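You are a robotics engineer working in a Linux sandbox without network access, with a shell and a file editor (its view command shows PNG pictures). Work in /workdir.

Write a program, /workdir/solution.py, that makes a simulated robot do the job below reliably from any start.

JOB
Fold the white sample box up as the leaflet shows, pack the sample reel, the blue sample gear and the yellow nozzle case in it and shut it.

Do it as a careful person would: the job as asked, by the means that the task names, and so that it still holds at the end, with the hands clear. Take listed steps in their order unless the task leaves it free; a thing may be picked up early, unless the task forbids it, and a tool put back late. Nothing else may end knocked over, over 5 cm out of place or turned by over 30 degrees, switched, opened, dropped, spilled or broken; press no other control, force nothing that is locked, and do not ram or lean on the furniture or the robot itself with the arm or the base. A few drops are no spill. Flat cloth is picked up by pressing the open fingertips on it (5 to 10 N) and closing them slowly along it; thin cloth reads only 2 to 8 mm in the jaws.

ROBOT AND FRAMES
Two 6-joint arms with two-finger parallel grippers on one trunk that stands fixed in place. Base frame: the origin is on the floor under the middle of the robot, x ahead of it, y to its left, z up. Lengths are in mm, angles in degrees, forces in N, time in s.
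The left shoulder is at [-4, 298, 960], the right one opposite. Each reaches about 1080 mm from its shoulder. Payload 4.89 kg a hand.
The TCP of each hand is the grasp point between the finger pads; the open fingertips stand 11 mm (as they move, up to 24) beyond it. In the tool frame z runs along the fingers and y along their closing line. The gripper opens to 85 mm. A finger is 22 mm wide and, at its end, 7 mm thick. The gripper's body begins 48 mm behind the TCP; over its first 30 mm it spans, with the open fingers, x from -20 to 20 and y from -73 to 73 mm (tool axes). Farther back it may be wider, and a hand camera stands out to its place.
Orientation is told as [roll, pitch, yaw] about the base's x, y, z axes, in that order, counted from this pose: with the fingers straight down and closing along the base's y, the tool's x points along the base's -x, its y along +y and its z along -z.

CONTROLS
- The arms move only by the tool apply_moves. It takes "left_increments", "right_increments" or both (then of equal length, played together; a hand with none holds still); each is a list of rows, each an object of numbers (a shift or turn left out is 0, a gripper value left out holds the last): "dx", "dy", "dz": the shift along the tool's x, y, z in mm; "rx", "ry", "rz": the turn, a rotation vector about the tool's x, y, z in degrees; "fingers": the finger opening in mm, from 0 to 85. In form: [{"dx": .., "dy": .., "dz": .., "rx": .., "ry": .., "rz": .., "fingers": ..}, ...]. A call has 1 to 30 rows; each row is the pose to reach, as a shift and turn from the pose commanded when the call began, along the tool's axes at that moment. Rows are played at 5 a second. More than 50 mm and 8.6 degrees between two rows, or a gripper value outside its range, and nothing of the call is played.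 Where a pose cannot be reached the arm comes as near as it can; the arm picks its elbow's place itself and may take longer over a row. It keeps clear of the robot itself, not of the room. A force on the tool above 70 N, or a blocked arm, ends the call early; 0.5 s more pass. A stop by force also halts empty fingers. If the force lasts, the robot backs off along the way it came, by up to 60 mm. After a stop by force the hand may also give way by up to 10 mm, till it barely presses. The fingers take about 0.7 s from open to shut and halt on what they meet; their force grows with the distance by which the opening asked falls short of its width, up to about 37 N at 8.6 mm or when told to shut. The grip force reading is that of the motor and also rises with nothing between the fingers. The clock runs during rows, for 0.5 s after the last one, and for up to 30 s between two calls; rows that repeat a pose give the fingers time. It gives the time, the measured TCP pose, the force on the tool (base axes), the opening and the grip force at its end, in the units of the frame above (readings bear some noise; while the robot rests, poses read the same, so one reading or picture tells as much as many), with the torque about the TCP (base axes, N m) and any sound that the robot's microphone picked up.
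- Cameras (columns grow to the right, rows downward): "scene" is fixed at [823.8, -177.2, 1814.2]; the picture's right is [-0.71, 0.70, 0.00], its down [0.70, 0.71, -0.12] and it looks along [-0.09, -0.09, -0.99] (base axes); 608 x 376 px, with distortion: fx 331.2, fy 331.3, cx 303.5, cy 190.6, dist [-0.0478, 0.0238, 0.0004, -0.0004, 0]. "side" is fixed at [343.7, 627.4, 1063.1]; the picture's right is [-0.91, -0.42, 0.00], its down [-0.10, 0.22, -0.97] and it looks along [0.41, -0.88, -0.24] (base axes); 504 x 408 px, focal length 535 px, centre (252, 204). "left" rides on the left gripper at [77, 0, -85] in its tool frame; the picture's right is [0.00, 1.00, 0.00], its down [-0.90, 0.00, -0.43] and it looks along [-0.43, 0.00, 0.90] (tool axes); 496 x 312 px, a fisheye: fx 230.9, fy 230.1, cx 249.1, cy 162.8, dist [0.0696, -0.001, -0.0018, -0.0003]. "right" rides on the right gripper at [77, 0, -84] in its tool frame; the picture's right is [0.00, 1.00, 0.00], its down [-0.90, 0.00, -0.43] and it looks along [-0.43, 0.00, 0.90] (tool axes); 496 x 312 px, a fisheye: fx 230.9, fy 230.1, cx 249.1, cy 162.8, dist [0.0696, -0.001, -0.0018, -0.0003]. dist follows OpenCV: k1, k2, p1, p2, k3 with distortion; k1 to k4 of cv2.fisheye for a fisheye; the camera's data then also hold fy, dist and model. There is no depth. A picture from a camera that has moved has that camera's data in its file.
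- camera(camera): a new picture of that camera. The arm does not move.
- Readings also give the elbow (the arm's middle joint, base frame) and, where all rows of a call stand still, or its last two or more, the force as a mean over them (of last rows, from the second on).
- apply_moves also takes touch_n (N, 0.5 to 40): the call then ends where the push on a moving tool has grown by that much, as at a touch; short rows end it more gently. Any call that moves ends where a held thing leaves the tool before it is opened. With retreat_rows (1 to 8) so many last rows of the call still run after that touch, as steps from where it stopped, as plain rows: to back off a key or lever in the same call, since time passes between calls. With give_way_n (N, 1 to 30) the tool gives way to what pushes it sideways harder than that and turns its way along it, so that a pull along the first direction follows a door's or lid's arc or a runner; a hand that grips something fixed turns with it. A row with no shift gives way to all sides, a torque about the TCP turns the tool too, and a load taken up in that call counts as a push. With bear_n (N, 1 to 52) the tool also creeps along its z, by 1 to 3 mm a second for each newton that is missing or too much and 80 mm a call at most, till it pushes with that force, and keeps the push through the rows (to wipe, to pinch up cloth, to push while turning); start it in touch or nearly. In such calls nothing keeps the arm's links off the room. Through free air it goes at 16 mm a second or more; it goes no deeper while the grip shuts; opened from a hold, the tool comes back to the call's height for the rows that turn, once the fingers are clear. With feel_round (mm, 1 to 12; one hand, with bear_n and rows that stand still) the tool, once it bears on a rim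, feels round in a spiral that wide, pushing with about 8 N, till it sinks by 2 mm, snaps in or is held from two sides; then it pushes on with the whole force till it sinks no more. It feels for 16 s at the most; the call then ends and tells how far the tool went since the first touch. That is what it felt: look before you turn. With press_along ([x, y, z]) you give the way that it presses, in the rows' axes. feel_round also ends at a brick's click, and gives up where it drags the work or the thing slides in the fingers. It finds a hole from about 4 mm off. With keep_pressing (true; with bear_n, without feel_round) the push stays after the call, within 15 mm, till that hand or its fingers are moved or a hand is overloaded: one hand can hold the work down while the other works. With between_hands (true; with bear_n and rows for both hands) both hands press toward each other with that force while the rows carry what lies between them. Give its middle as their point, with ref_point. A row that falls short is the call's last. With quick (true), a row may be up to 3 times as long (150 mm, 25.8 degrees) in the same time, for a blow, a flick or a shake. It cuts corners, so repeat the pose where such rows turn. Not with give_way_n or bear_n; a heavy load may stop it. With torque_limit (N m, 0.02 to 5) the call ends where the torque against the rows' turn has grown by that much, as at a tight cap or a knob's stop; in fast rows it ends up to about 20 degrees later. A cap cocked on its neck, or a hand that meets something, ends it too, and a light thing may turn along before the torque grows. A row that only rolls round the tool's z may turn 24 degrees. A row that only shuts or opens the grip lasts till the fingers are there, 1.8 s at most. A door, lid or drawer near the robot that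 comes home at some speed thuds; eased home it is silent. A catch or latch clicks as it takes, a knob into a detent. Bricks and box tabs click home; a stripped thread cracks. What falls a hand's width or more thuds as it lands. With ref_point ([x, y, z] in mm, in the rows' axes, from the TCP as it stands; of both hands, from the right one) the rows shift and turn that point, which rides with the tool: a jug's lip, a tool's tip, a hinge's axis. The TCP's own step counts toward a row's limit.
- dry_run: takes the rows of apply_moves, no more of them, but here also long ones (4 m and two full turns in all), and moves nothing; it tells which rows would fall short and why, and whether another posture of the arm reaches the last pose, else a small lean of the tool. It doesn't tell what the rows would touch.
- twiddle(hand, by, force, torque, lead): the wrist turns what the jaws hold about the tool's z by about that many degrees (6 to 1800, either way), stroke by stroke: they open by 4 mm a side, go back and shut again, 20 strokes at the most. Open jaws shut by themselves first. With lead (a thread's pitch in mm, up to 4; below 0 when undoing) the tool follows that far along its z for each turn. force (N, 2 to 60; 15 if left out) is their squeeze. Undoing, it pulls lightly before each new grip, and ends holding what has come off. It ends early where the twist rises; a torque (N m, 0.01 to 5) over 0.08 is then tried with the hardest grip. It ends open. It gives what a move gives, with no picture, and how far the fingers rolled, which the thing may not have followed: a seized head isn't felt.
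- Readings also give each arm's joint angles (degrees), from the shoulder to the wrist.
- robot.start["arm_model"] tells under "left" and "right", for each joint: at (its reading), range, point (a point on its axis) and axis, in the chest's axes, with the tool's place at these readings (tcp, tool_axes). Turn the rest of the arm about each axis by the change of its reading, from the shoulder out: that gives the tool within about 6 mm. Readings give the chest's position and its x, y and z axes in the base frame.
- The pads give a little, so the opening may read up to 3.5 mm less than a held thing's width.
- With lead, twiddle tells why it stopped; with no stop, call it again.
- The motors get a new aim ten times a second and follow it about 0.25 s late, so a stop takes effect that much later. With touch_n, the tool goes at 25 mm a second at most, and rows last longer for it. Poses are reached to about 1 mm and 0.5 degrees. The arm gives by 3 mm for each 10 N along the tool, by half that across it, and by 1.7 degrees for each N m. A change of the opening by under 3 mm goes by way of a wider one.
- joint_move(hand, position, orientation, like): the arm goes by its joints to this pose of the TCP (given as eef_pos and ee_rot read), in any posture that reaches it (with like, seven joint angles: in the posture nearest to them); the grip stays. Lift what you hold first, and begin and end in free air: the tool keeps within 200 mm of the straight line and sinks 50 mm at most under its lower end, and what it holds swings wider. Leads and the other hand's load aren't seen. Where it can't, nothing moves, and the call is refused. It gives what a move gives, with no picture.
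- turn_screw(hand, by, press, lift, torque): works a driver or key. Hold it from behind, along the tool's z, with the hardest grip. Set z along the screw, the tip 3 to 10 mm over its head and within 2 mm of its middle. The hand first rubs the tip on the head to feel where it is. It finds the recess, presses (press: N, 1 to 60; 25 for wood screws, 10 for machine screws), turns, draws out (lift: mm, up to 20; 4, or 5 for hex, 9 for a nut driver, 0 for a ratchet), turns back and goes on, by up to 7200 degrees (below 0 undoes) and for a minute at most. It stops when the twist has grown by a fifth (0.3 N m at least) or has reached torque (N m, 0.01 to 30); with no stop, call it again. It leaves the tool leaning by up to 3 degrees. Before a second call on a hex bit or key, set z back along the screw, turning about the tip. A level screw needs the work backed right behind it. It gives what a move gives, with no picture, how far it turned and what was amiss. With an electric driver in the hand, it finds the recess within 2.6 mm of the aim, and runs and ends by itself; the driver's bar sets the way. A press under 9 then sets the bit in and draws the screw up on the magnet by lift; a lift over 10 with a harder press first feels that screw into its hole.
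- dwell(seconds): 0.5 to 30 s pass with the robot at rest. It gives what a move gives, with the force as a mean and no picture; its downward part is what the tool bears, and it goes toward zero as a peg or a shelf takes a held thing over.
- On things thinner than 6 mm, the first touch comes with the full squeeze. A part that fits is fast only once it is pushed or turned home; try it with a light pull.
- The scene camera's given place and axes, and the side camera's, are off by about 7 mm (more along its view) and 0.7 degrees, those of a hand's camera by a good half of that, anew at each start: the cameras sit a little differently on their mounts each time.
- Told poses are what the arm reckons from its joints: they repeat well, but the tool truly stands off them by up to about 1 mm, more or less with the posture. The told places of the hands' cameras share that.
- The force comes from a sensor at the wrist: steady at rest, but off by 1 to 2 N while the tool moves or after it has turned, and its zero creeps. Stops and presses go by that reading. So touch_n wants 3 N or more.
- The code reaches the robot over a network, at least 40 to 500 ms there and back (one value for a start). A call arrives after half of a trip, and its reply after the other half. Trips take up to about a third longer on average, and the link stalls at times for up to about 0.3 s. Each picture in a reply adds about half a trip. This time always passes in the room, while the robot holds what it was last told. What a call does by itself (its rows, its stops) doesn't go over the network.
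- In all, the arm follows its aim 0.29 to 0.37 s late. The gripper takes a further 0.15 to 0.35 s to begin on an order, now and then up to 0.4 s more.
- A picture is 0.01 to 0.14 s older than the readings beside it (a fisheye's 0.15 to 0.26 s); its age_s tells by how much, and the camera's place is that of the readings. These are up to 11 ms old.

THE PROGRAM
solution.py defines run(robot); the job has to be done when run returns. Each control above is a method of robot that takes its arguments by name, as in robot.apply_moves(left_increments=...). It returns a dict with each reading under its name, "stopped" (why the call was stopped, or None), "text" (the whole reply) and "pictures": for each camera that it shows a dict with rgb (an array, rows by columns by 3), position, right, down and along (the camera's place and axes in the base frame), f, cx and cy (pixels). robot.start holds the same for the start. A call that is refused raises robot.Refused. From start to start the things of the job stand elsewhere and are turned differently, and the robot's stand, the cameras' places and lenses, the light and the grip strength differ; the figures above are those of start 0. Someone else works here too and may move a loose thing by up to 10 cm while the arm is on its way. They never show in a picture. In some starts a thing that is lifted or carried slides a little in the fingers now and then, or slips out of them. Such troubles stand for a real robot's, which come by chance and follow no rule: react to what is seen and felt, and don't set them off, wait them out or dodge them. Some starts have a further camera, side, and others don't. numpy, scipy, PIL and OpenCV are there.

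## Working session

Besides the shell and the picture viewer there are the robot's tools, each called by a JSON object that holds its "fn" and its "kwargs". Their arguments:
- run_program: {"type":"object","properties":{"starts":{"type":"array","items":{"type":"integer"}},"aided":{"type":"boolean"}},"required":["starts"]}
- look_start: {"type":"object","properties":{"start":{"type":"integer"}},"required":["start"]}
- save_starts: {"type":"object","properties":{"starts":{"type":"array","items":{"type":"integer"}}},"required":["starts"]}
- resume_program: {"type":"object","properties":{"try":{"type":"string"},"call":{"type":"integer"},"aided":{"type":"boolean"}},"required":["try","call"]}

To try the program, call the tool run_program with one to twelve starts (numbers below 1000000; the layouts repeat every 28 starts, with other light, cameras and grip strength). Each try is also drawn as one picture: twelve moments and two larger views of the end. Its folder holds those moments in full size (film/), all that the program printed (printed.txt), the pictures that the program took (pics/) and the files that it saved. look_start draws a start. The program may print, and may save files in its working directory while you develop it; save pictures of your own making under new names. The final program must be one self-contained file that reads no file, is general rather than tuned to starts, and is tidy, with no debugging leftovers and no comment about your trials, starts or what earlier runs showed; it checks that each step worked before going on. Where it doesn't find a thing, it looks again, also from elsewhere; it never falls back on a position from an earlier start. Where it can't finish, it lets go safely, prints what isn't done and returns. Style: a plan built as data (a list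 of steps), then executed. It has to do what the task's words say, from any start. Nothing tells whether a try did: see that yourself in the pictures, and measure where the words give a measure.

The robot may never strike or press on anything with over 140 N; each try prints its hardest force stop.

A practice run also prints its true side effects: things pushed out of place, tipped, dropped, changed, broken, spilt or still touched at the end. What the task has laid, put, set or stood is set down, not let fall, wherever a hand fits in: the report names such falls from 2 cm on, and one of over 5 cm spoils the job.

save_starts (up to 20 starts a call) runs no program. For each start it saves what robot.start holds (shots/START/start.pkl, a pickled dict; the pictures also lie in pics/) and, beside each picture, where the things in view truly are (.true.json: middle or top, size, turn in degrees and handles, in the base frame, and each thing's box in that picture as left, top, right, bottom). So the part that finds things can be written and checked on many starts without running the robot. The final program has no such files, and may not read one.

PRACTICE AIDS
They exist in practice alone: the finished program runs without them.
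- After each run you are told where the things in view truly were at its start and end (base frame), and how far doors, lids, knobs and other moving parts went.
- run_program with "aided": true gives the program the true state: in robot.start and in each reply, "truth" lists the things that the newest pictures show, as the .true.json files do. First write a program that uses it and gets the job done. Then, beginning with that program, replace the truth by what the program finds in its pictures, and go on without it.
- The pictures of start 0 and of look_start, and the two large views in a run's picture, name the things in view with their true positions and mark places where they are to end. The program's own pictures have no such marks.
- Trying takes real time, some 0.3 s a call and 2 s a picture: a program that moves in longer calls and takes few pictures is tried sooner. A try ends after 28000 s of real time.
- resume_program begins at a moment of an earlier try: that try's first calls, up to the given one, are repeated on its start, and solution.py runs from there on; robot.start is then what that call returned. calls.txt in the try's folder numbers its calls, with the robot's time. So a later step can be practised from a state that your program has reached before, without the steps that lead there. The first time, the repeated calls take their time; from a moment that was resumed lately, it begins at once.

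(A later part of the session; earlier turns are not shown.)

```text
truly, at the start (base frame, mm): white sample box middle [529.0, -54.0, 741.0], turned -26.0 degrees; sample reel middle [465.0, -275.0, 749.0], turned 99.0 degrees; white sample box inside top [529.0, -53.0, 742.0], turned -26.0 degrees; blue sample gear middle [697.0, -253.0, 748.0], turned 129.0 degrees; yellow nozzle case middle [592.0, -371.0, 748.0], turned -80.0 degrees; white sample box back wall middle [571.0, 32.0, 741.0], turned to -0.0 degrees (shut 90.0, open 0.0); white sample box right back ear middle [667.0, -16.0, 741.0], turned to 0.0 degrees (shut 90.0, open 0.0); white sample box left back ear middle [475.0, 79.0, 741.0], turned to 0.0 degrees (shut 90.0, open 0.0); white sample box lid middle [612.0, 115.0, 741.0], turned to 0.0 degrees (shut 90.0, open 0.0); white sample box right side middle [625.0, -102.0, 741.0], turned to -0.0 degrees (shut 90.0, open 0.0); white sample box left side middle [432.0, -7.0, 741.0], turned to -0.0 degrees (shut 90.0, open 0.0); white sample box right lid wing middle [702.0, 75.0, 741.0], turned to 0.0 degrees (shut 90.0, open 0.0); white sample box left lid wing middle [526.0, 161.0, 741.0], turned to 0.0 degrees (shut 90.0, open 0.0); white sample box front wall middle [486.0, -141.0, 741.0], turned to -0.0 degrees (shut 90.0, open 0.0); white sample box wall top middle [473.0, -167.0, 741.0], turned to -0.0 degrees (shut 90.0, open 0.0); white sample box right front ear middle [582.0, -189.0, 741.0], turned to -0.0 degrees (shut 90.0, open 0.0)
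truly, at the end (base frame, mm): white sample box middle [508.0, 74.0, 741.0], turned 0.0 degrees; sample reel middle [496.0, 47.0, 751.0], turned 69.0 degrees; white sample box inside top [508.0, 75.0, 742.0], turned 0.0 degrees; blue sample gear middle [495.0, 105.0, 750.0], turned -110.0 degrees; yellow nozzle case middle [552.0, 78.0, 750.0], turned 0.0 degrees; white sample box wall top middle [508.0, 6.0, 794.0], turned to 86.3 degrees (shut 90.0, open 0.0); white sample box front wall middle [508.0, 4.0, 768.0], turned to 89.5 degrees (shut 90.0, open 0.0); white sample box inner wall middle [508.0, 9.0, 768.0], turned to 92.9 degrees (shut 90.0, open 0.0); white sample box lid flap middle [508.0, 13.0, 771.0], turned to 87.3 degrees (shut 90.0, open 0.0); white sample box left front ear middle [456.0, 7.0, 767.0], turned to 89.6 degrees (shut 90.0, open 0.0); white sample box right front ear middle [560.0, 6.0, 767.0], turned to 89.6 degrees (shut 90.0, open 0.0); white sample box lid middle [508.0, 79.0, 794.0], turned to 92.6 degrees (shut 90.0, open 0.0); white sample box left lid wing middle [433.0, 76.0, 773.0], turned to 95.4 degrees (shut 90.0, open 0.0); white sample box right lid wing middle [584.0, 76.0, 773.0], turned to 95.2 degrees (shut 90.0, open 0.0); white sample box left side middle [427.0, 74.0, 768.0], turned to 90.0 degrees (shut 90.0, open 0.0); white sample box right side middle [589.0, 73.0, 768.0], turned to 89.5 degrees (shut 90.0, open 0.0)
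truly, parts that move: white sample box back wall turns from 90 (shut) to 0 (open) degrees: -0 at the start, -2.7 to 90.5 on the way, 87.8 at the end; white sample box right back ear turns from 90 (shut) to 0 (open) degrees: 0 at the start, -27.7 to 167.8 on the way, 89.5 at the end; white sample box left back ear turns from 90 (shut) to 0 (open) degrees: 0 at the start, -27.9 to 167.2 on the way, 89.5 at the end; white sample box lid turns from 90 (shut) to 0 (open) degrees: 0 at the start, -1.1 to 92.6 on the way, 92.6 at the end; white sample box right side turns from 90 (shut) to 0 (open) degrees: -0 at the start, -0 to 150.1 on the way, 89.5 at the end; white sample box left side turns from 90 (shut) to 0 (open) degrees: -0 at the start, -0 to 150.2 on the way, 90 at the end; white sample box right lid wing turns from 90 (shut) to 0 (open) degrees: 0 at the start, 0 to 159.5 on the way, 95.2 at the end; white sample box left lid wing turns from 90 (shut) to 0 (open) degrees: 0 at the start, 0 to 160 on the way, 95.4 at the end
The box is folded, packed and shut.

start 123: the program ran to its end; ended at 892 s after 437 calls; force stops 0; side effects: none; picture: runs/056_start123/film.png
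truly, at the start (base frame, mm): white sample box middle [690.0, -83.0, 741.0], turned 25.0 degrees; sample reel middle [769.0, -286.0, 749.0], turned -27.0 degrees; white sample box inside top [689.0, -82.0, 742.0], turned 25.0 degrees; blue sample gear middle [593.0, -385.0, 748.0], turned 121.0 degrees; yellow nozzle case middle [669.0, -333.0, 748.0], turned 70.0 degrees; white sample box back wall middle [649.0, 4.0, 741.0], turned to -0.0 degrees (shut 90.0, open 0.0); white sample box left back ear middle [552.0, -42.0, 741.0], turned to 0.0 degrees (shut 90.0, open 0.0); white sample box lid middle [609.0, 88.0, 741.0], turned to 0.0 degrees (shut 90.0, open 0.0); white sample box left side middle [593.0, -129.0, 741.0], turned to -0.0 degrees (shut 90.0, open 0.0); white sample box right back ear middle [746.0, 49.0, 741.0], turned to 0.0 degrees (shut 90.0, open 0.0); white sample box left lid wing middle [519.0, 49.0, 741.0], turned to 0.0 degrees (shut 90.0, open 0.0); white sample box right side middle [787.0, -37.0, 741.0], turned to -0.0 degrees (shut 90.0, open 0.0); white sample box right lid wing middle [696.0, 133.0, 741.0], turned to 0.0 degrees (shut 90.0, open 0.0); white sample box front wall middle [731.0, -170.0, 741.0], turned to -0.0 degrees (shut 90.0, open 0.0); white sample box lid flap middle [572.0, 168.0, 741.0], turned to 0.0 degrees (shut 90.0, open 0.0); white sample box left front ear middle [634.0, -216.0, 741.0], turned to -0.0 degrees (shut 90.0, open 0.0)
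truly, at the end (base frame, mm): white sample box middle [606.0, 72.0, 741.0], turned -2.0 degrees; sample reel middle [594.0, 46.0, 751.0], turned -89.0 degrees; white sample box inside top [607.0, 73.0, 742.0], turned -2.0 degrees; blue sample gear middle [596.0, 101.0, 750.0], turned -110.0 degrees; yellow nozzle case middle [647.0, 74.0, 750.0], turned 179.0 degrees; white sample box wall top middle [604.0, 5.0, 794.0], turned to 86.1 degrees (shut 90.0, open 0.0); white sample box front wall middle [604.0, 2.0, 768.0], turned to 89.5 degrees (shut 90.0, open 0.0); white sample box inner wall middle [605.0, 7.0, 768.0], turned to 93.1 degrees (shut 90.0, open 0.0); white sample box lid flap middle [605.0, 11.0, 771.0], turned to 87.5 degrees (shut 90.0, open 0.0); white sample box right front ear middle [656.0, 3.0, 767.0], turned to 89.6 degrees (shut 90.0, open 0.0); white sample box left front ear middle [553.0, 6.0, 767.0], turned to 89.6 degrees (shut 90.0, open 0.0); white sample box lid middle [607.0, 78.0, 794.0], turned to 92.4 degrees (shut 90.0, open 0.0); white sample box right lid wing middle [682.0, 72.0, 774.0], turned to 94.8 degrees (shut 90.0, open 0.0); white sample box left lid wing middle [531.0, 77.0, 774.0], turned to 94.6 degrees (shut 90.0, open 0.0); white sample box right side middle [688.0, 70.0, 768.0], turned to 89.6 degrees (shut 90.0, open 0.0); white sample box left side middle [525.0, 75.0, 768.0], turned to 89.8 degrees (shut 90.0, open 0.0)
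truly, parts that move: white sample box back wall turns from 90 (shut) to 0 (open) degrees: -0 at the start, -2.6 to 90.5 on the way, 87.7 at the end; white sample box left back ear turns from 90 (shut) to 0 (open) degrees: 0 at the start, -27.7 to 167.3 on the way, 89.5 at the end; white sample box lid turns from 90 (shut) to 0 (open) degrees: 0 at the start, -1.1 to 92.4 on the way, 92.4 at the end; white sample box left side turns from 90 (shut) to 0 (open) degrees: -0 at the start, -0 to 150.1 on the way, 89.8 at the end; white sample box right back ear turns from 90 (shut) to 0 (open) degrees: 0 at the start, -27.7 to 167.1 on the way, 89.5 at the end; white sample box left lid wing turns from 90 (shut) to 0 (open) degrees: 0 at the start, 0 to 158.4 on the way, 94.6 at the end; white sample box right side turns from 90 (shut) to 0 (open) degrees: -0 at the start, -0 to 149.9 on the way, 89.6 at the end; white sample box right lid wing turns from 90 (shut) to 0 (open) degrees: 0 at the start, 0 to 158.9 on the way, 94.8 at the end
The box is folded, packed and shut.

start 124: the program ran to its end; ended at 869 s after 444 calls; force stops 0; side effects: none; picture: runs/056_start124/film.png
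truly, at the start (base frame, mm): white sample box middle [642.0, -17.0, 741.0], turned 4.0 degrees; sample reel middle [638.0, -388.0, 749.0], turned 19.0 degrees; white sample box inside top [642.0, -16.0, 742.0], turned 4.0 degrees; blue sample gear middle [739.0, -288.0, 748.0], turned -67.0 degrees; yellow nozzle case middle [560.0, -415.0, 748.0], turned 78.0 degrees; white sample box left back ear middle [529.0, 71.0, 741.0], turned to 0.0 degrees (shut 90.0, open 0.0); white sample box left side middle [534.0, -24.0, 741.0], turned to -0.0 degrees (shut 90.0, open 0.0); white sample box back wall middle [635.0, 79.0, 741.0], turned to -0.0 degrees (shut 90.0, open 0.0); white sample box left lid wing middle [532.0, 168.0, 741.0], turned to 0.0 degrees (shut 90.0, open 0.0); white sample box left front ear middle [541.0, -120.0, 741.0], turned to -0.0 degrees (shut 90.0, open 0.0); white sample box lid middle [630.0, 171.0, 741.0], turned to 0.0 degrees (shut 90.0, open 0.0); white sample box front wall middle [648.0, -113.0, 741.0], turned to -0.0 degrees (shut 90.0, open 0.0); white sample box right back ear middle [743.0, 85.0, 741.0], turned to 0.0 degrees (shut 90.0, open 0.0); white sample box wall top middle [650.0, -142.0, 741.0], turned to -0.0 degrees (shut 90.0, open 0.0); white sample box right side middle [749.0, -10.0, 741.0], turned to -0.0 degrees (shut 90.0, open 0.0); white sample box inner wall middle [651.0, -171.0, 741.0], turned to -0.0 degrees (shut 90.0, open 0.0)
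truly, at the end (base frame, mm): white sample box middle [559.0, 74.0, 741.0], turned -1.0 degrees; sample reel middle [546.0, 47.0, 751.0], turned -31.0 degrees; white sample box inside top [559.0, 75.0, 742.0], turned -1.0 degrees; blue sample gear middle [546.0, 105.0, 750.0], turned 53.0 degrees; yellow nozzle case middle [601.0, 76.0, 750.0], turned 179.0 degrees; white sample box wall top middle [557.0, 6.0, 794.0], turned to 85.3 degrees (shut 90.0, open 0.0); white sample box front wall middle [557.0, 4.0, 768.0], turned to 89.5 degrees (shut 90.0, open 0.0); white sample box inner wall middle [557.0, 9.0, 768.0], turned to 93.9 degrees (shut 90.0, open 0.0); white sample box lid flap middle [557.0, 12.0, 771.0], turned to 88.9 degrees (shut 90.0, open 0.0); white sample box right front ear middle [609.0, 5.0, 768.0], turned to 89.6 degrees (shut 90.0, open 0.0); white sample box left front ear middle [505.0, 8.0, 767.0], turned to 89.6 degrees (shut 90.0, open 0.0); white sample box lid middle [559.0, 78.0, 793.0], turned to 91.2 degrees (shut 90.0, open 0.0); white sample box right lid wing middle [635.0, 73.0, 773.0], turned to 94.8 degrees (shut 90.0, open 0.0); white sample box left lid wing middle [483.0, 77.0, 773.0], turned to 95.0 degrees (shut 90.0, open 0.0); white sample box right side middle [640.0, 72.0, 768.0], turned to 89.2 degrees (shut 90.0, open 0.0); white sample box left side middle [478.0, 76.0, 768.0], turned to 89.8 degrees (shut 90.0, open 0.0)
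truly, parts that move: white sample box left back ear turns from 90 (shut) to 0 (open) degrees: 0 at the start, -27.7 to 167.3 on the way, 89.6 at the end; white sample box left side turns from 90 (shut) to 0 (open) degrees: -0 at the start, -0 to 150.2 on the way, 89.8 at the end; white sample box back wall turns from 90 (shut) to 0 (open) degrees: -0 at the start, -2.7 to 90.5 on the way, 89.3 at the end; white sample box left lid wing turns from 90 (shut) to 0 (open) degrees: 0 at the start, 0 to 159.5 on the way, 95 at the end; white sample box left front ear turns from 90 (shut) to 0 (open) degrees: -0 at the start, -27.8 to 164.6 on the way, 89.6 at the end; white sample box lid turns from 90 (shut) to 0 (open) degrees: 0 at the start, -1.1 to 91.2 on the way, 91.2 at the end; white sample box front wall turns from 90 (shut) to 0 (open) degrees: -0 at the start, -0 to 90.5 on the way, 89.5 at the end; white sample box right back ear turns from 90 (shut) to 0 (open) degrees: 0 at the start, -27.7 to 166.1 on the way, 89.6 at the end
The box is folded, packed and shut.

start 125: the program ran to its end; ended at 1046 s after 443 calls; force stops 0; side effects: none; picture: runs/056_start125/film.png
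truly, at the start (base frame, mm): white sample box middle [716.0, 22.0, 741.0], turned -25.0 degrees; sample reel middle [779.0, -300.0, 749.0], turned -14.0 degrees; white sample box inside top [716.0, 23.0, 742.0], turned -25.0 degrees; blue sample gear middle [805.0, -451.0, 748.0], turned -107.0 degrees; yellow nozzle case middle [594.0, -267.0, 748.0], turned -76.0 degrees; white sample box left side middle [618.0, 67.0, 741.0], turned to -0.0 degrees (shut 90.0, open 0.0); white sample box left front ear middle [578.0, -20.0, 741.0], turned to -0.0 degrees (shut 90.0, open 0.0); white sample box left back ear middle [659.0, 154.0, 741.0], turned to 0.0 degrees (shut 90.0, open 0.0); white sample box front wall middle [675.0, -65.0, 741.0], turned to -0.0 degrees (shut 90.0, open 0.0); white sample box back wall middle [756.0, 109.0, 741.0], turned to -0.0 degrees (shut 90.0, open 0.0); white sample box wall top middle [663.0, -92.0, 741.0], turned to -0.0 degrees (shut 90.0, open 0.0); white sample box left lid wing middle [708.0, 237.0, 741.0], turned to 0.0 degrees (shut 90.0, open 0.0); white sample box inner wall middle [651.0, -117.0, 741.0], turned to -0.0 degrees (shut 90.0, open 0.0); white sample box lid middle [795.0, 193.0, 741.0], turned to 0.0 degrees (shut 90.0, open 0.0); white sample box right side middle [813.0, -24.0, 741.0], turned to -0.0 degrees (shut 90.0, open 0.0); white sample box right front ear middle [772.0, -111.0, 741.0], turned to -0.0 degrees (shut 90.0, open 0.0)
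truly, at the end (base frame, mm): white sample box middle [622.0, 72.0, 741.0], turned -3.0 degrees; sample reel middle [608.0, 46.0, 751.0], turned -76.0 degrees; white sample box inside top [622.0, 74.0, 742.0], turned -3.0 degrees; blue sample gear middle [612.0, 102.0, 750.0], turned 19.0 degrees; yellow nozzle case middle [665.0, 74.0, 750.0], turned -3.0 degrees; white sample box wall top middle [619.0, 5.0, 794.0], turned to 86.1 degrees (shut 90.0, open 0.0); white sample box front wall middle [619.0, 3.0, 768.0], turned to 89.5 degrees (shut 90.0, open 0.0); white sample box inner wall middle [619.0, 8.0, 768.0], turned to 93.1 degrees (shut 90.0, open 0.0); white sample box lid flap middle [619.0, 11.0, 771.0], turned to 87.4 degrees (shut 90.0, open 0.0); white sample box right front ear middle [671.0, 3.0, 767.0], turned to 89.6 degrees (shut 90.0, open 0.0); white sample box left front ear middle [567.0, 8.0, 767.0], turned to 89.6 degrees (shut 90.0, open 0.0); white sample box lid middle [622.0, 78.0, 794.0], turned to 92.4 degrees (shut 90.0, open 0.0); white sample box right lid wing middle [698.0, 71.0, 774.0], turned to 95.2 degrees (shut 90.0, open 0.0); white sample box left lid wing middle [546.0, 78.0, 774.0], turned to 94.2 degrees (shut 90.0, open 0.0); white sample box right side middle [703.0, 69.0, 768.0], turned to 89.6 degrees (shut 90.0, open 0.0); white sample box left side middle [541.0, 76.0, 768.0], turned to 89.9 degrees (shut 90.0, open 0.0)
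truly, parts that move: white sample box left side turns from 90 (shut) to 0 (open) degrees: -0 at the start, -0 to 149.9 on the way, 89.9 at the end; white sample box left front ear turns from 90 (shut) to 0 (open) degrees: -0 at the start, -27.7 to 164.7 on the way, 89.6 at the end; white sample box left back ear turns from 90 (shut) to 0 (open) degrees: 0 at the start, -27.7 to 170.7 on the way, 89.5 at the end; white sample box front wall turns from 90 (shut) to 0 (open) degrees: -0 at the start, -0.2 to 90.5 on the way, 89.5 at the end; white sample box back wall turns from 90 (shut) to 0 (open) degrees: -0 at the start, -2.6 to 90.5 on the way, 87.7 at the end; white sample box wall top turns from 90 (shut) to 0 (open) degrees: -0 at the start, -0 to 88.5 on the way, 86.1 at the end; white sample box left lid wing turns from 90 (shut) to 0 (open) degrees: 0 at the start, 0 to 157.8 on the way, 94.2 at the end; white sample box inner wall turns from 90 (shut) to 0 (open) degrees: -0 at the start, -0 to 140.4 on the way, 93.1 at the end
The box is folded, packed and shut.
```

```bash
cd /workdir; ls runs/056_start117/pics | tail -32 | grep png | tr '\n' ' '; echo; ls runs/056_start120/pics | grep png | tail -16 | tr '\n' ' '
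cat > ends.py <<'E'
import sys,glob,os
from PIL import Image,ImageDraw
ds=sorted(glob.glob('runs/%s_start*'%sys.argv[1]))
W,H=300,220
out=Image.new('RGB',(W*4,H*((len(ds)+3)//4)))
for i,d in enumerate(ds):
    f=sorted(glob.glob(d+'/pics/*_right.png'))[-1]
    im=Image.open(f).crop((149,15,349,162)).resize((W,H),Image.LANCZOS)
    ImageDraw.Draw(im).text((3,3),d.split('start')[1],fill=(255,255,0))
    out.paste(im,(i%4*W,i//4*H))
out.save('v/ends.png')
E
python3 ends.py 056
```

```text
415_right.png 418_right.png 421_right.png 436_left.png 439_left.png 443_right.png 446_right.png 449_right.png 463_right.png 466_right.png 469_right.png 472_right.png 486_right.png 489_right.png 521_right.png 524_right.png 
412_right.png 415_right.png 418_right.png 431_right.png 435_right.png 438_right.png 449_left.png 452_left.png 456_right.png 460_right.png 463_right.png 474_right.png 488_right.png 491_right.png 522_right.png 526_right.png 
```

View /workdir/v/ends.png

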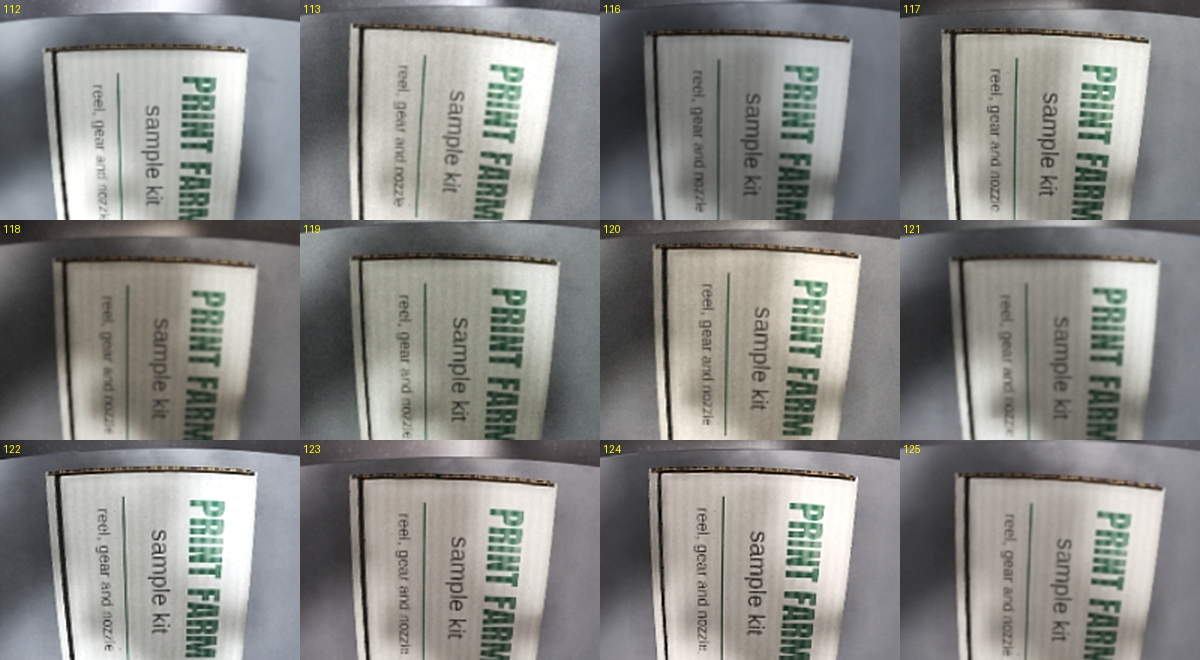

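```bash
cd /workdir && cat > seq.py <<'E'
import sys,glob
from PIL import Image,ImageDraw
items=[]
for a in sys.argv[1:]:
    d,lo,hi=a.split(':')
    fs=[f for f in sorted(glob.glob('runs/%s/pics/*_right.png'%d)) if int(lo)<=int(f.split('/')[-1][:3])<=int(hi)]
    items+=fs
W,H=330,208
out=Image.new('RGB',(W*4,H*((len(items)+3)//4)))
for i,f in enumerate(items):
    im=Image.open(f).resize((W,H),Image.LANCZOS)
    ImageDraw.Draw(im).text((3,3),f.split('start')[1].replace('/pics/',' '),fill=(255,255,0))
    out.paste(im,(i%4*W,i//4*H))
out.save('v/seq.png')
E
python3 seq.py 056_start117:418:463 056_start120:438:474
```

```text
(no output)
```

View /workdir/v/seq.png

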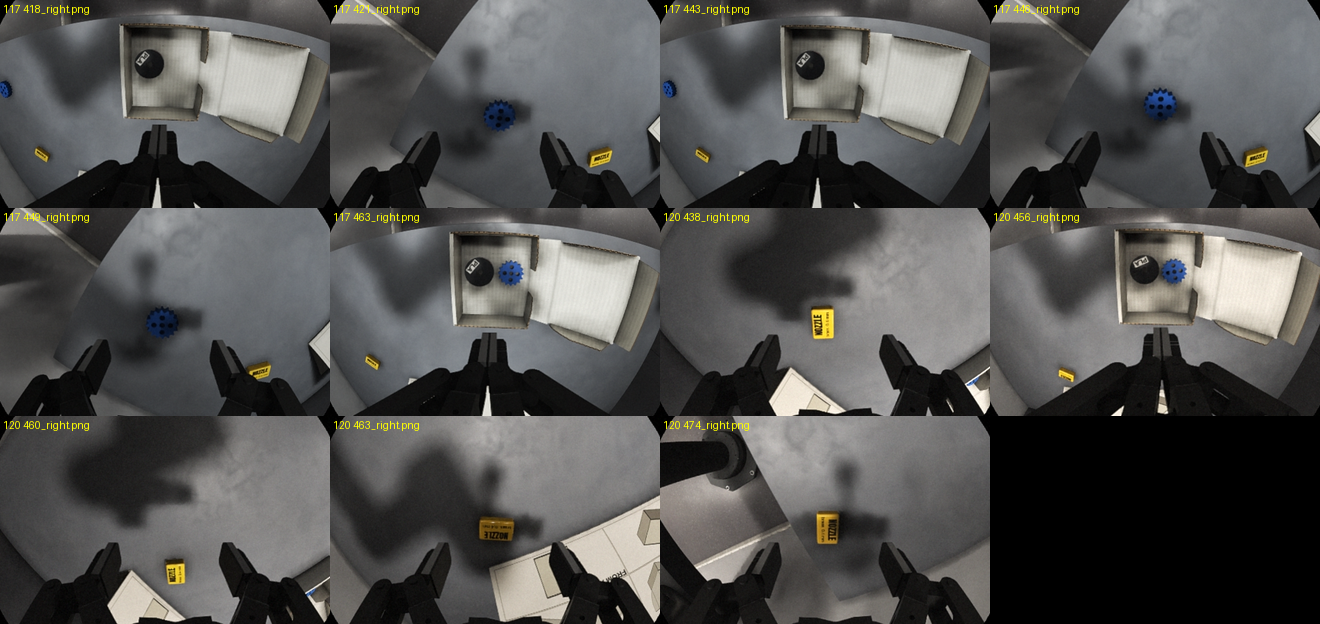

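{"fn": "run_program", "kwargs": {"starts": [126,127,128,129,130,131,132,133,134,135,136,137]}}

```text
start 126: the program ran to its end; ended at 978 s after 439 calls; force stops 0; side effects: none; picture: runs/057_start126/film.png
truly, at the start (base frame, mm): white sample box middle [762.0, -26.0, 741.0], turned -2.0 degrees; sample reel middle [791.0, -405.0, 749.0], turned 31.0 degrees; white sample box inside top [762.0, -24.0, 742.0], turned -2.0 degrees; blue sample gear middle [653.0, -257.0, 748.0], turned 86.0 degrees; yellow nozzle case middle [894.0, -229.0, 748.0], turned 139.0 degrees; white sample box left lid wing middle [669.0, 169.0, 741.0], turned to 0.0 degrees (shut 90.0, open 0.0); white sample box left back ear middle [657.0, 73.0, 741.0], turned to 0.0 degrees (shut 90.0, open 0.0); white sample box lid middle [767.0, 163.0, 741.0], turned to 0.0 degrees (shut 90.0, open 0.0); white sample box left side middle [654.0, -23.0, 741.0], turned to -0.0 degrees (shut 90.0, open 0.0); white sample box back wall middle [764.0, 71.0, 741.0], turned to -0.0 degrees (shut 90.0, open 0.0); white sample box lid flap middle [769.0, 251.0, 741.0], turned to 0.0 degrees (shut 90.0, open 0.0); white sample box right lid wing middle [865.0, 164.0, 741.0], turned to 0.0 degrees (shut 90.0, open 0.0); white sample box left front ear middle [652.0, -119.0, 741.0], turned to -0.0 degrees (shut 90.0, open 0.0); white sample box right back ear middle [872.0, 67.0, 741.0], turned to 0.0 degrees (shut 90.0, open 0.0); white sample box front wall middle [759.0, -122.0, 741.0], turned to -0.0 degrees (shut 90.0, open 0.0); white sample box right side middle [869.0, -28.0, 741.0], turned to -0.0 degrees (shut 90.0, open 0.0)
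truly, at the end (base frame, mm): white sample box middle [662.0, 73.0, 741.0], turned -1.0 degrees; sample reel middle [650.0, 46.0, 751.0], turned -20.0 degrees; white sample box inside top [662.0, 74.0, 742.0], turned -1.0 degrees; blue sample gear middle [651.0, 102.0, 750.0], turned -145.0 degrees; yellow nozzle case middle [704.0, 75.0, 750.0], turned 179.0 degrees; white sample box wall top middle [661.0, 6.0, 794.0], turned to 85.3 degrees (shut 90.0, open 0.0); white sample box front wall middle [661.0, 3.0, 768.0], turned to 89.5 degrees (shut 90.0, open 0.0); white sample box inner wall middle [661.0, 8.0, 768.0], turned to 93.9 degrees (shut 90.0, open 0.0); white sample box lid flap middle [661.0, 12.0, 771.0], turned to 87.2 degrees (shut 90.0, open 0.0); white sample box left front ear middle [609.0, 6.0, 767.0], turned to 89.6 degrees (shut 90.0, open 0.0); white sample box right front ear middle [713.0, 5.0, 767.0], turned to 89.6 degrees (shut 90.0, open 0.0); white sample box lid middle [662.0, 79.0, 794.0], turned to 92.6 degrees (shut 90.0, open 0.0); white sample box left lid wing middle [586.0, 76.0, 773.0], turned to 94.9 degrees (shut 90.0, open 0.0); white sample box left side middle [581.0, 74.0, 768.0], turned to 89.8 degrees (shut 90.0, open 0.0); white sample box right lid wing middle [737.0, 75.0, 773.0], turned to 95.3 degrees (shut 90.0, open 0.0); white sample box right side middle [743.0, 72.0, 768.0], turned to 90.1 degrees (shut 90.0, open 0.0)
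truly, parts that move: white sample box left lid wing turns from 90 (shut) to 0 (open) degrees: 0 at the start, 0 to 159 on the way, 94.9 at the end; white sample box left back ear turns from 90 (shut) to 0 (open) degrees: 0 at the start, -27.7 to 167 on the way, 89.5 at the end; white sample box lid turns from 90 (shut) to 0 (open) degrees: 0 at the start, -1 to 92.6 on the way, 92.6 at the end; white sample box left side turns from 90 (shut) to 0 (open) degrees: -0 at the start, -0 to 149.2 on the way, 89.8 at the end; white sample box back wall turns from 90 (shut) to 0 (open) degrees: -0 at the start, -2.6 to 90.5 on the way, 87.8 at the end; white sample box lid flap turns from 90 (shut) to 0 (open) degrees: 0 at the start, 0 to 108 on the way, 87.2 at the end; white sample box right lid wing turns from 90 (shut) to 0 (open) degrees: 0 at the start, 0 to 159.6 on the way, 95.3 at the end; white sample box left front ear turns from 90 (shut) to 0 (open) degrees: -0 at the start, -27.7 to 163.7 on the way, 89.6 at the end
The box is folded, packed and shut.

start 127: the program ran to its end; ended at 1011 s after 501 calls; force stops 0; side effects: none; picture: runs/057_start127/film.png
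truly, at the start (base frame, mm): white sample box middle [727.0, -42.0, 741.0], turned -16.0 degrees; sample reel middle [772.0, -371.0, 749.0], turned -22.0 degrees; white sample box inside top [728.0, -41.0, 742.0], turned -16.0 degrees; blue sample gear middle [844.0, -455.0, 748.0], turned -10.0 degrees; yellow nozzle case middle [754.0, -491.0, 748.0], turned 60.0 degrees; white sample box left side middle [624.0, -13.0, 741.0], turned to -0.0 degrees (shut 90.0, open 0.0); white sample box left back ear middle [650.0, 79.0, 741.0], turned to 0.0 degrees (shut 90.0, open 0.0); white sample box left front ear middle [598.0, -106.0, 741.0], turned to -0.0 degrees (shut 90.0, open 0.0); white sample box back wall middle [753.0, 51.0, 741.0], turned to -0.0 degrees (shut 90.0, open 0.0); white sample box left lid wing middle [685.0, 170.0, 741.0], turned to 0.0 degrees (shut 90.0, open 0.0); white sample box front wall middle [701.0, -135.0, 741.0], turned to -0.0 degrees (shut 90.0, open 0.0); white sample box wall top middle [693.0, -162.0, 741.0], turned to -0.0 degrees (shut 90.0, open 0.0); white sample box inner wall middle [686.0, -190.0, 741.0], turned to -0.0 degrees (shut 90.0, open 0.0); white sample box lid middle [778.0, 140.0, 741.0], turned to 0.0 degrees (shut 90.0, open 0.0); white sample box right side middle [831.0, -71.0, 741.0], turned to -0.0 degrees (shut 90.0, open 0.0); white sample box right back ear middle [856.0, 21.0, 741.0], turned to 0.0 degrees (shut 90.0, open 0.0)
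truly, at the end (base frame, mm): white sample box middle [664.0, 78.0, 741.0], turned -2.0 degrees; sample reel middle [651.0, 52.0, 751.0], turned -74.0 degrees; white sample box inside top [664.0, 80.0, 742.0], turned -2.0 degrees; blue sample gear middle [652.0, 108.0, 750.0], turned 140.0 degrees; yellow nozzle case middle [706.0, 81.0, 750.0], turned 179.0 degrees; white sample box wall top middle [662.0, 11.0, 794.0], turned to 85.7 degrees (shut 90.0, open 0.0); white sample box front wall middle [662.0, 9.0, 768.0], turned to 89.5 degrees (shut 90.0, open 0.0); white sample box inner wall middle [662.0, 14.0, 768.0], turned to 93.5 degrees (shut 90.0, open 0.0); white sample box lid flap middle [662.0, 16.0, 771.0], turned to 89.5 degrees (shut 90.0, open 0.0); white sample box left front ear middle [610.0, 13.0, 767.0], turned to 89.6 degrees (shut 90.0, open 0.0); white sample box right front ear middle [714.0, 10.0, 768.0], turned to 89.6 degrees (shut 90.0, open 0.0); white sample box lid middle [664.0, 82.0, 794.0], turned to 90.7 degrees (shut 90.0, open 0.0); white sample box left lid wing middle [588.0, 81.0, 773.0], turned to 94.7 degrees (shut 90.0, open 0.0); white sample box right lid wing middle [740.0, 77.0, 773.0], turned to 95.0 degrees (shut 90.0, open 0.0); white sample box left side middle [583.0, 81.0, 768.0], turned to 89.7 degrees (shut 90.0, open 0.0); white sample box right side middle [745.0, 76.0, 768.0], turned to 89.2 degrees (shut 90.0, open 0.0)
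truly, parts that move: white sample box left side turns from 90 (shut) to 0 (open) degrees: -0 at the start, -0 to 149.7 on the way, 89.7 at the end; white sample box left back ear turns from 90 (shut) to 0 (open) degrees: 0 at the start, -27.7 to 167.8 on the way, 89.6 at the end; white sample box left front ear turns from 90 (shut) to 0 (open) degrees: -0 at the start, -27.7 to 165 on the way, 89.6 at the end; white sample box back wall turns from 90 (shut) to 0 (open) degrees: -0 at the start, -2.6 to 90.5 on the way, 89.6 at the end; white sample box left lid wing turns from 90 (shut) to 0 (open) degrees: 0 at the start, 0 to 158.6 on the way, 94.7 at the end; white sample box front wall turns from 90 (shut) to 0 (open) degrees: -0 at the start, -0.2 to 90.5 on the way, 89.5 at the end; white sample box wall top turns from 90 (shut) to 0 (open) degrees: -0 at the start, -0 to 89.1 on the way, 85.7 at the end; white sample box inner wall turns from 90 (shut) to 0 (open) degrees: -0 at the start, -0 to 138.5 on the way, 93.5 at the end
Could not pack the gear: stopped in row 2 (right hand): the held thing left the tool; the commanded pose is now the measured one
Could not pack the gear: stopped in row 12 (right hand): the held thing left the tool; the commanded pose is now the measured one
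The box is folded, packed and shut.

start 128: the program ran to its end; ended at 881 s after 437 calls; force stops 0; side effects: none; picture: runs/057_start128/film.png
truly, at the start (base frame, mm): white sample box middle [587.0, 29.0, 741.0], turned -12.0 degrees; sample reel middle [532.0, -205.0, 749.0], turned 134.0 degrees; white sample box inside top [587.0, 30.0, 742.0], turned -12.0 degrees; blue sample gear middle [670.0, -217.0, 748.0], turned -23.0 degrees; yellow nozzle case middle [538.0, -295.0, 748.0], turned 113.0 degrees; white sample box left back ear middle [502.0, 145.0, 741.0], turned to 0.0 degrees (shut 90.0, open 0.0); white sample box back wall middle [607.0, 123.0, 741.0], turned to -0.0 degrees (shut 90.0, open 0.0); white sample box left side middle [482.0, 52.0, 741.0], turned to -0.0 degrees (shut 90.0, open 0.0); white sample box left lid wing middle [532.0, 238.0, 741.0], turned to 0.0 degrees (shut 90.0, open 0.0); white sample box lid middle [627.0, 214.0, 741.0], turned to 0.0 degrees (shut 90.0, open 0.0); white sample box right back ear middle [712.0, 100.0, 741.0], turned to 0.0 degrees (shut 90.0, open 0.0); white sample box left front ear middle [461.0, -42.0, 741.0], turned to -0.0 degrees (shut 90.0, open 0.0); white sample box right side middle [692.0, 6.0, 741.0], turned to -0.0 degrees (shut 90.0, open 0.0); white sample box front wall middle [566.0, -65.0, 741.0], turned to -0.0 degrees (shut 90.0, open 0.0); white sample box right lid wing middle [723.0, 196.0, 741.0], turned to 0.0 degrees (shut 90.0, open 0.0); white sample box lid flap middle [646.0, 300.0, 741.0], turned to 0.0 degrees (shut 90.0, open 0.0)
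truly, at the end (base frame, mm): white sample box middle [564.0, 69.0, 741.0], turned -1.0 degrees; sample reel middle [553.0, 43.0, 751.0], turned 82.0 degrees; white sample box inside top [564.0, 70.0, 742.0], turned -1.0 degrees; blue sample gear middle [553.0, 96.0, 750.0], turned 96.0 degrees; yellow nozzle case middle [605.0, 69.0, 750.0], turned 179.0 degrees; white sample box wall top middle [563.0, 1.0, 794.0], turned to 88.4 degrees (shut 90.0, open 0.0); white sample box front wall middle [563.0, -1.0, 768.0], turned to 89.5 degrees (shut 90.0, open 0.0); white sample box inner wall middle [563.0, 4.0, 768.0], turned to 90.9 degrees (shut 90.0, open 0.0); white sample box lid flap middle [563.0, 8.0, 771.0], turned to 87.4 degrees (shut 90.0, open 0.0); white sample box left front ear middle [511.0, 3.0, 767.0], turned to 89.6 degrees (shut 90.0, open 0.0); white sample box right front ear middle [614.0, 0.0, 767.0], turned to 89.6 degrees (shut 90.0, open 0.0); white sample box lid middle [565.0, 75.0, 794.0], turned to 92.5 degrees (shut 90.0, open 0.0); white sample box left lid wing middle [489.0, 73.0, 773.0], turned to 95.1 degrees (shut 90.0, open 0.0); white sample box right lid wing middle [640.0, 69.0, 773.0], turned to 95.3 degrees (shut 90.0, open 0.0); white sample box left side middle [483.0, 71.0, 768.0], turned to 89.9 degrees (shut 90.0, open 0.0); white sample box right side middle [645.0, 67.0, 768.0], turned to 89.9 degrees (shut 90.0, open 0.0)
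truly, parts that move: white sample box left back ear turns from 90 (shut) to 0 (open) degrees: 0 at the start, -32.4 to 166.9 on the way, 89.5 at the end; white sample box back wall turns from 90 (shut) to 0 (open) degrees: -0 at the start, -2.6 to 90.5 on the way, 87.7 at the end; white sample box left side turns from 90 (shut) to 0 (open) degrees: -0 at the start, -0 to 151.1 on the way, 89.9 at the end; white sample box left lid wing turns from 90 (shut) to 0 (open) degrees: 0 at the start, 0 to 159.7 on the way, 95.1 at the end; white sample box lid turns from 90 (shut) to 0 (open) degrees: 0 at the start, -1.3 to 92.5 on the way, 92.5 at the end; white sample box right back ear turns from 90 (shut) to 0 (open) degrees: 0 at the start, -32.1 to 168.2 on the way, 89.5 at the end; white sample box left front ear turns from 90 (shut) to 0 (open) degrees: -0 at the start, -32.4 to 163.6 on the way, 89.6 at the end; white sample box right side turns from 90 (shut) to 0 (open) degrees: -0 at the start, -0 to 151 on the way, 89.9 at the end
The box is folded, packed and shut.

start 129: the program ran to its end; ended at 923 s after 448 calls; force stops 0; side effects: none; picture: runs/057_start129/film.png
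truly, at the start (base frame, mm): white sample box middle [839.0, -57.0, 741.0], turned 13.0 degrees; sample reel middle [748.0, -331.0, 749.0], turned -119.0 degrees; white sample box inside top [839.0, -55.0, 742.0], turned 13.0 degrees; blue sample gear middle [861.0, -301.0, 748.0], turned 156.0 degrees; yellow nozzle case middle [791.0, -517.0, 748.0], turned -153.0 degrees; white sample box left lid wing middle [700.0, 108.0, 741.0], turned to 0.0 degrees (shut 90.0, open 0.0); white sample box left back ear middle [713.0, 11.0, 741.0], turned to 0.0 degrees (shut 90.0, open 0.0); white sample box lid middle [796.0, 127.0, 741.0], turned to 0.0 degrees (shut 90.0, open 0.0); white sample box left side middle [735.0, -82.0, 741.0], turned to -0.0 degrees (shut 90.0, open 0.0); white sample box back wall middle [817.0, 37.0, 741.0], turned to -0.0 degrees (shut 90.0, open 0.0); white sample box lid flap middle [775.0, 213.0, 741.0], turned to 0.0 degrees (shut 90.0, open 0.0); white sample box right lid wing middle [890.0, 153.0, 741.0], turned to 0.0 degrees (shut 90.0, open 0.0); white sample box left front ear middle [758.0, -175.0, 741.0], turned to -0.0 degrees (shut 90.0, open 0.0); white sample box right back ear middle [922.0, 61.0, 741.0], turned to 0.0 degrees (shut 90.0, open 0.0); white sample box front wall middle [862.0, -150.0, 741.0], turned to -0.0 degrees (shut 90.0, open 0.0); white sample box right side middle [944.0, -32.0, 741.0], turned to -0.0 degrees (shut 90.0, open 0.0)
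truly, at the end (base frame, mm): white sample box middle [710.0, 74.0, 741.0], turned -2.0 degrees; sample reel middle [698.0, 47.0, 751.0], turned -171.0 degrees; white sample box inside top [710.0, 75.0, 742.0], turned -2.0 degrees; blue sample gear middle [700.0, 105.0, 750.0], turned -85.0 degrees; yellow nozzle case middle [752.0, 76.0, 750.0], turned 178.0 degrees; white sample box wall top middle [708.0, 6.0, 794.0], turned to 88.9 degrees (shut 90.0, open 0.0); white sample box front wall middle [708.0, 4.0, 768.0], turned to 89.5 degrees (shut 90.0, open 0.0); white sample box inner wall middle [709.0, 9.0, 768.0], turned to 90.3 degrees (shut 90.0, open 0.0); white sample box lid flap middle [709.0, 12.0, 770.0], turned to 89.1 degrees (shut 90.0, open 0.0); white sample box left front ear middle [657.0, 8.0, 767.0], turned to 89.6 degrees (shut 90.0, open 0.0); white sample box right front ear middle [760.0, 5.0, 768.0], turned to 89.6 degrees (shut 90.0, open 0.0); white sample box lid middle [711.0, 78.0, 793.0], turned to 91.0 degrees (shut 90.0, open 0.0); white sample box left lid wing middle [635.0, 77.0, 773.0], turned to 94.4 degrees (shut 90.0, open 0.0); white sample box right lid wing middle [786.0, 72.0, 773.0], turned to 94.9 degrees (shut 90.0, open 0.0); white sample box left side middle [629.0, 76.0, 768.0], turned to 89.7 degrees (shut 90.0, open 0.0); white sample box right side middle [792.0, 71.0, 768.0], turned to 89.2 degrees (shut 90.0, open 0.0)
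truly, parts that move: white sample box left lid wing turns from 90 (shut) to 0 (open) degrees: 0 at the start, 0 to 158.3 on the way, 94.4 at the end; white sample box left back ear turns from 90 (shut) to 0 (open) degrees: 0 at the start, -27.7 to 166.9 on the way, 89.6 at the end; white sample box lid turns from 90 (shut) to 0 (open) degrees: 0 at the start, -1.1 to 91 on the way, 91 at the end; white sample box left side turns from 90 (shut) to 0 (open) degrees: -0 at the start, -0 to 149 on the way, 89.7 at the end; white sample box back wall turns from 90 (shut) to 0 (open) degrees: -0 at the start, -2.6 to 90.5 on the way, 89.5 at the end; white sample box lid flap turns from 90 (shut) to 0 (open) degrees: 0 at the start, 0 to 105.7 on the way, 89.1 at the end; white sample box right lid wing turns from 90 (shut) to 0 (open) degrees: 0 at the start, 0 to 159.1 on the way, 94.9 at the end; white sample box left front ear turns from 90 (shut) to 0 (open) degrees: -0 at the start, -27.7 to 165.1 on the way, 89.6 at the end
The box is folded, packed and shut.

start 130: the program ran to its end; ended at 991 s after 452 calls; force stops 0; side effects: none; picture: runs/057_start130/film.png
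truly, at the start (base frame, mm): white sample box middle [595.0, -104.0, 741.0], turned 5.0 degrees; sample reel middle [519.0, -365.0, 749.0], turned -106.0 degrees; white sample box inside top [595.0, -103.0, 742.0], turned 5.0 degrees; blue sample gear middle [706.0, -430.0, 748.0], turned -11.0 degrees; yellow nozzle case middle [443.0, -364.0, 748.0], turned -114.0 degrees; white sample box back wall middle [588.0, -8.0, 741.0], turned to -0.0 degrees (shut 90.0, open 0.0); white sample box left back ear middle [481.0, -18.0, 741.0], turned to 0.0 degrees (shut 90.0, open 0.0); white sample box left side middle [488.0, -113.0, 741.0], turned to -0.0 degrees (shut 90.0, open 0.0); white sample box lid middle [580.0, 84.0, 741.0], turned to 0.0 degrees (shut 90.0, open 0.0); white sample box right back ear middle [694.0, -1.0, 741.0], turned to 0.0 degrees (shut 90.0, open 0.0); white sample box right side middle [702.0, -96.0, 741.0], turned to -0.0 degrees (shut 90.0, open 0.0); white sample box left lid wing middle [482.0, 79.0, 741.0], turned to 0.0 degrees (shut 90.0, open 0.0); white sample box front wall middle [603.0, -200.0, 741.0], turned to -0.0 degrees (shut 90.0, open 0.0); white sample box left front ear middle [496.0, -209.0, 741.0], turned to -0.0 degrees (shut 90.0, open 0.0); white sample box wall top middle [605.0, -229.0, 741.0], turned to -0.0 degrees (shut 90.0, open 0.0); white sample box right lid wing middle [677.0, 95.0, 741.0], turned to 0.0 degrees (shut 90.0, open 0.0)
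truly, at the end (base frame, mm): white sample box middle [511.0, 77.0, 741.0], turned 0.0 degrees; sample reel middle [497.0, 50.0, 751.0], turned -146.0 degrees; white sample box inside top [511.0, 79.0, 742.0], turned 0.0 degrees; blue sample gear middle [498.0, 106.0, 750.0], turned 130.0 degrees; yellow nozzle case middle [550.0, 81.0, 750.0], turned 0.0 degrees; white sample box wall top middle [510.0, 10.0, 794.0], turned to 86.0 degrees (shut 90.0, open 0.0); white sample box front wall middle [510.0, 7.0, 768.0], turned to 89.5 degrees (shut 90.0, open 0.0); white sample box inner wall middle [510.0, 13.0, 768.0], turned to 93.2 degrees (shut 90.0, open 0.0); white sample box lid flap middle [510.0, 16.0, 771.0], turned to 87.2 degrees (shut 90.0, open 0.0); white sample box left front ear middle [459.0, 10.0, 767.0], turned to 89.6 degrees (shut 90.0, open 0.0); white sample box right front ear middle [562.0, 9.0, 767.0], turned to 89.6 degrees (shut 90.0, open 0.0); white sample box lid middle [511.0, 83.0, 793.0], turned to 92.7 degrees (shut 90.0, open 0.0); white sample box left lid wing middle [435.0, 80.0, 773.0], turned to 95.4 degrees (shut 90.0, open 0.0); white sample box right lid wing middle [586.0, 79.0, 773.0], turned to 96.1 degrees (shut 90.0, open 0.0); white sample box left side middle [430.0, 78.0, 768.0], turned to 89.8 degrees (shut 90.0, open 0.0); white sample box right side middle [592.0, 77.0, 768.0], turned to 89.8 degrees (shut 90.0, open 0.0)
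truly, parts that move: white sample box back wall turns from 90 (shut) to 0 (open) degrees: -0 at the start, -2.7 to 90.5 on the way, 87.8 at the end; white sample box left back ear turns from 90 (shut) to 0 (open) degrees: 0 at the start, -28.9 to 171.3 on the way, 89.5 at the end; white sample box left side turns from 90 (shut) to 0 (open) degrees: -0 at the start, -0 to 150.4 on the way, 89.8 at the end; white sample box lid turns from 90 (shut) to 0 (open) degrees: 0 at the start, -1.1 to 92.7 on the way, 92.7 at the end; white sample box right back ear turns from 90 (shut) to 0 (open) degrees: 0 at the start, -32.3 to 166.8 on the way, 89.5 at the end; white sample box right side turns from 90 (shut) to 0 (open) degrees: -0 at the start, -0 to 151.1 on the way, 89.8 at the end; white sample box left lid wing turns from 90 (shut) to 0 (open) degrees: 0 at the start, 0 to 159.7 on the way, 95.4 at the end; white sample box front wall turns from 90 (shut) to 0 (open) degrees: -0 at the start, -0.2 to 90.5 on the way, 89.5 at the end
The box is folded, packed and shut.

start 131: the program ran to its end; ended at 949 s after 428 calls; force stops 0; side effects: none; picture: runs/057_start131/film.png
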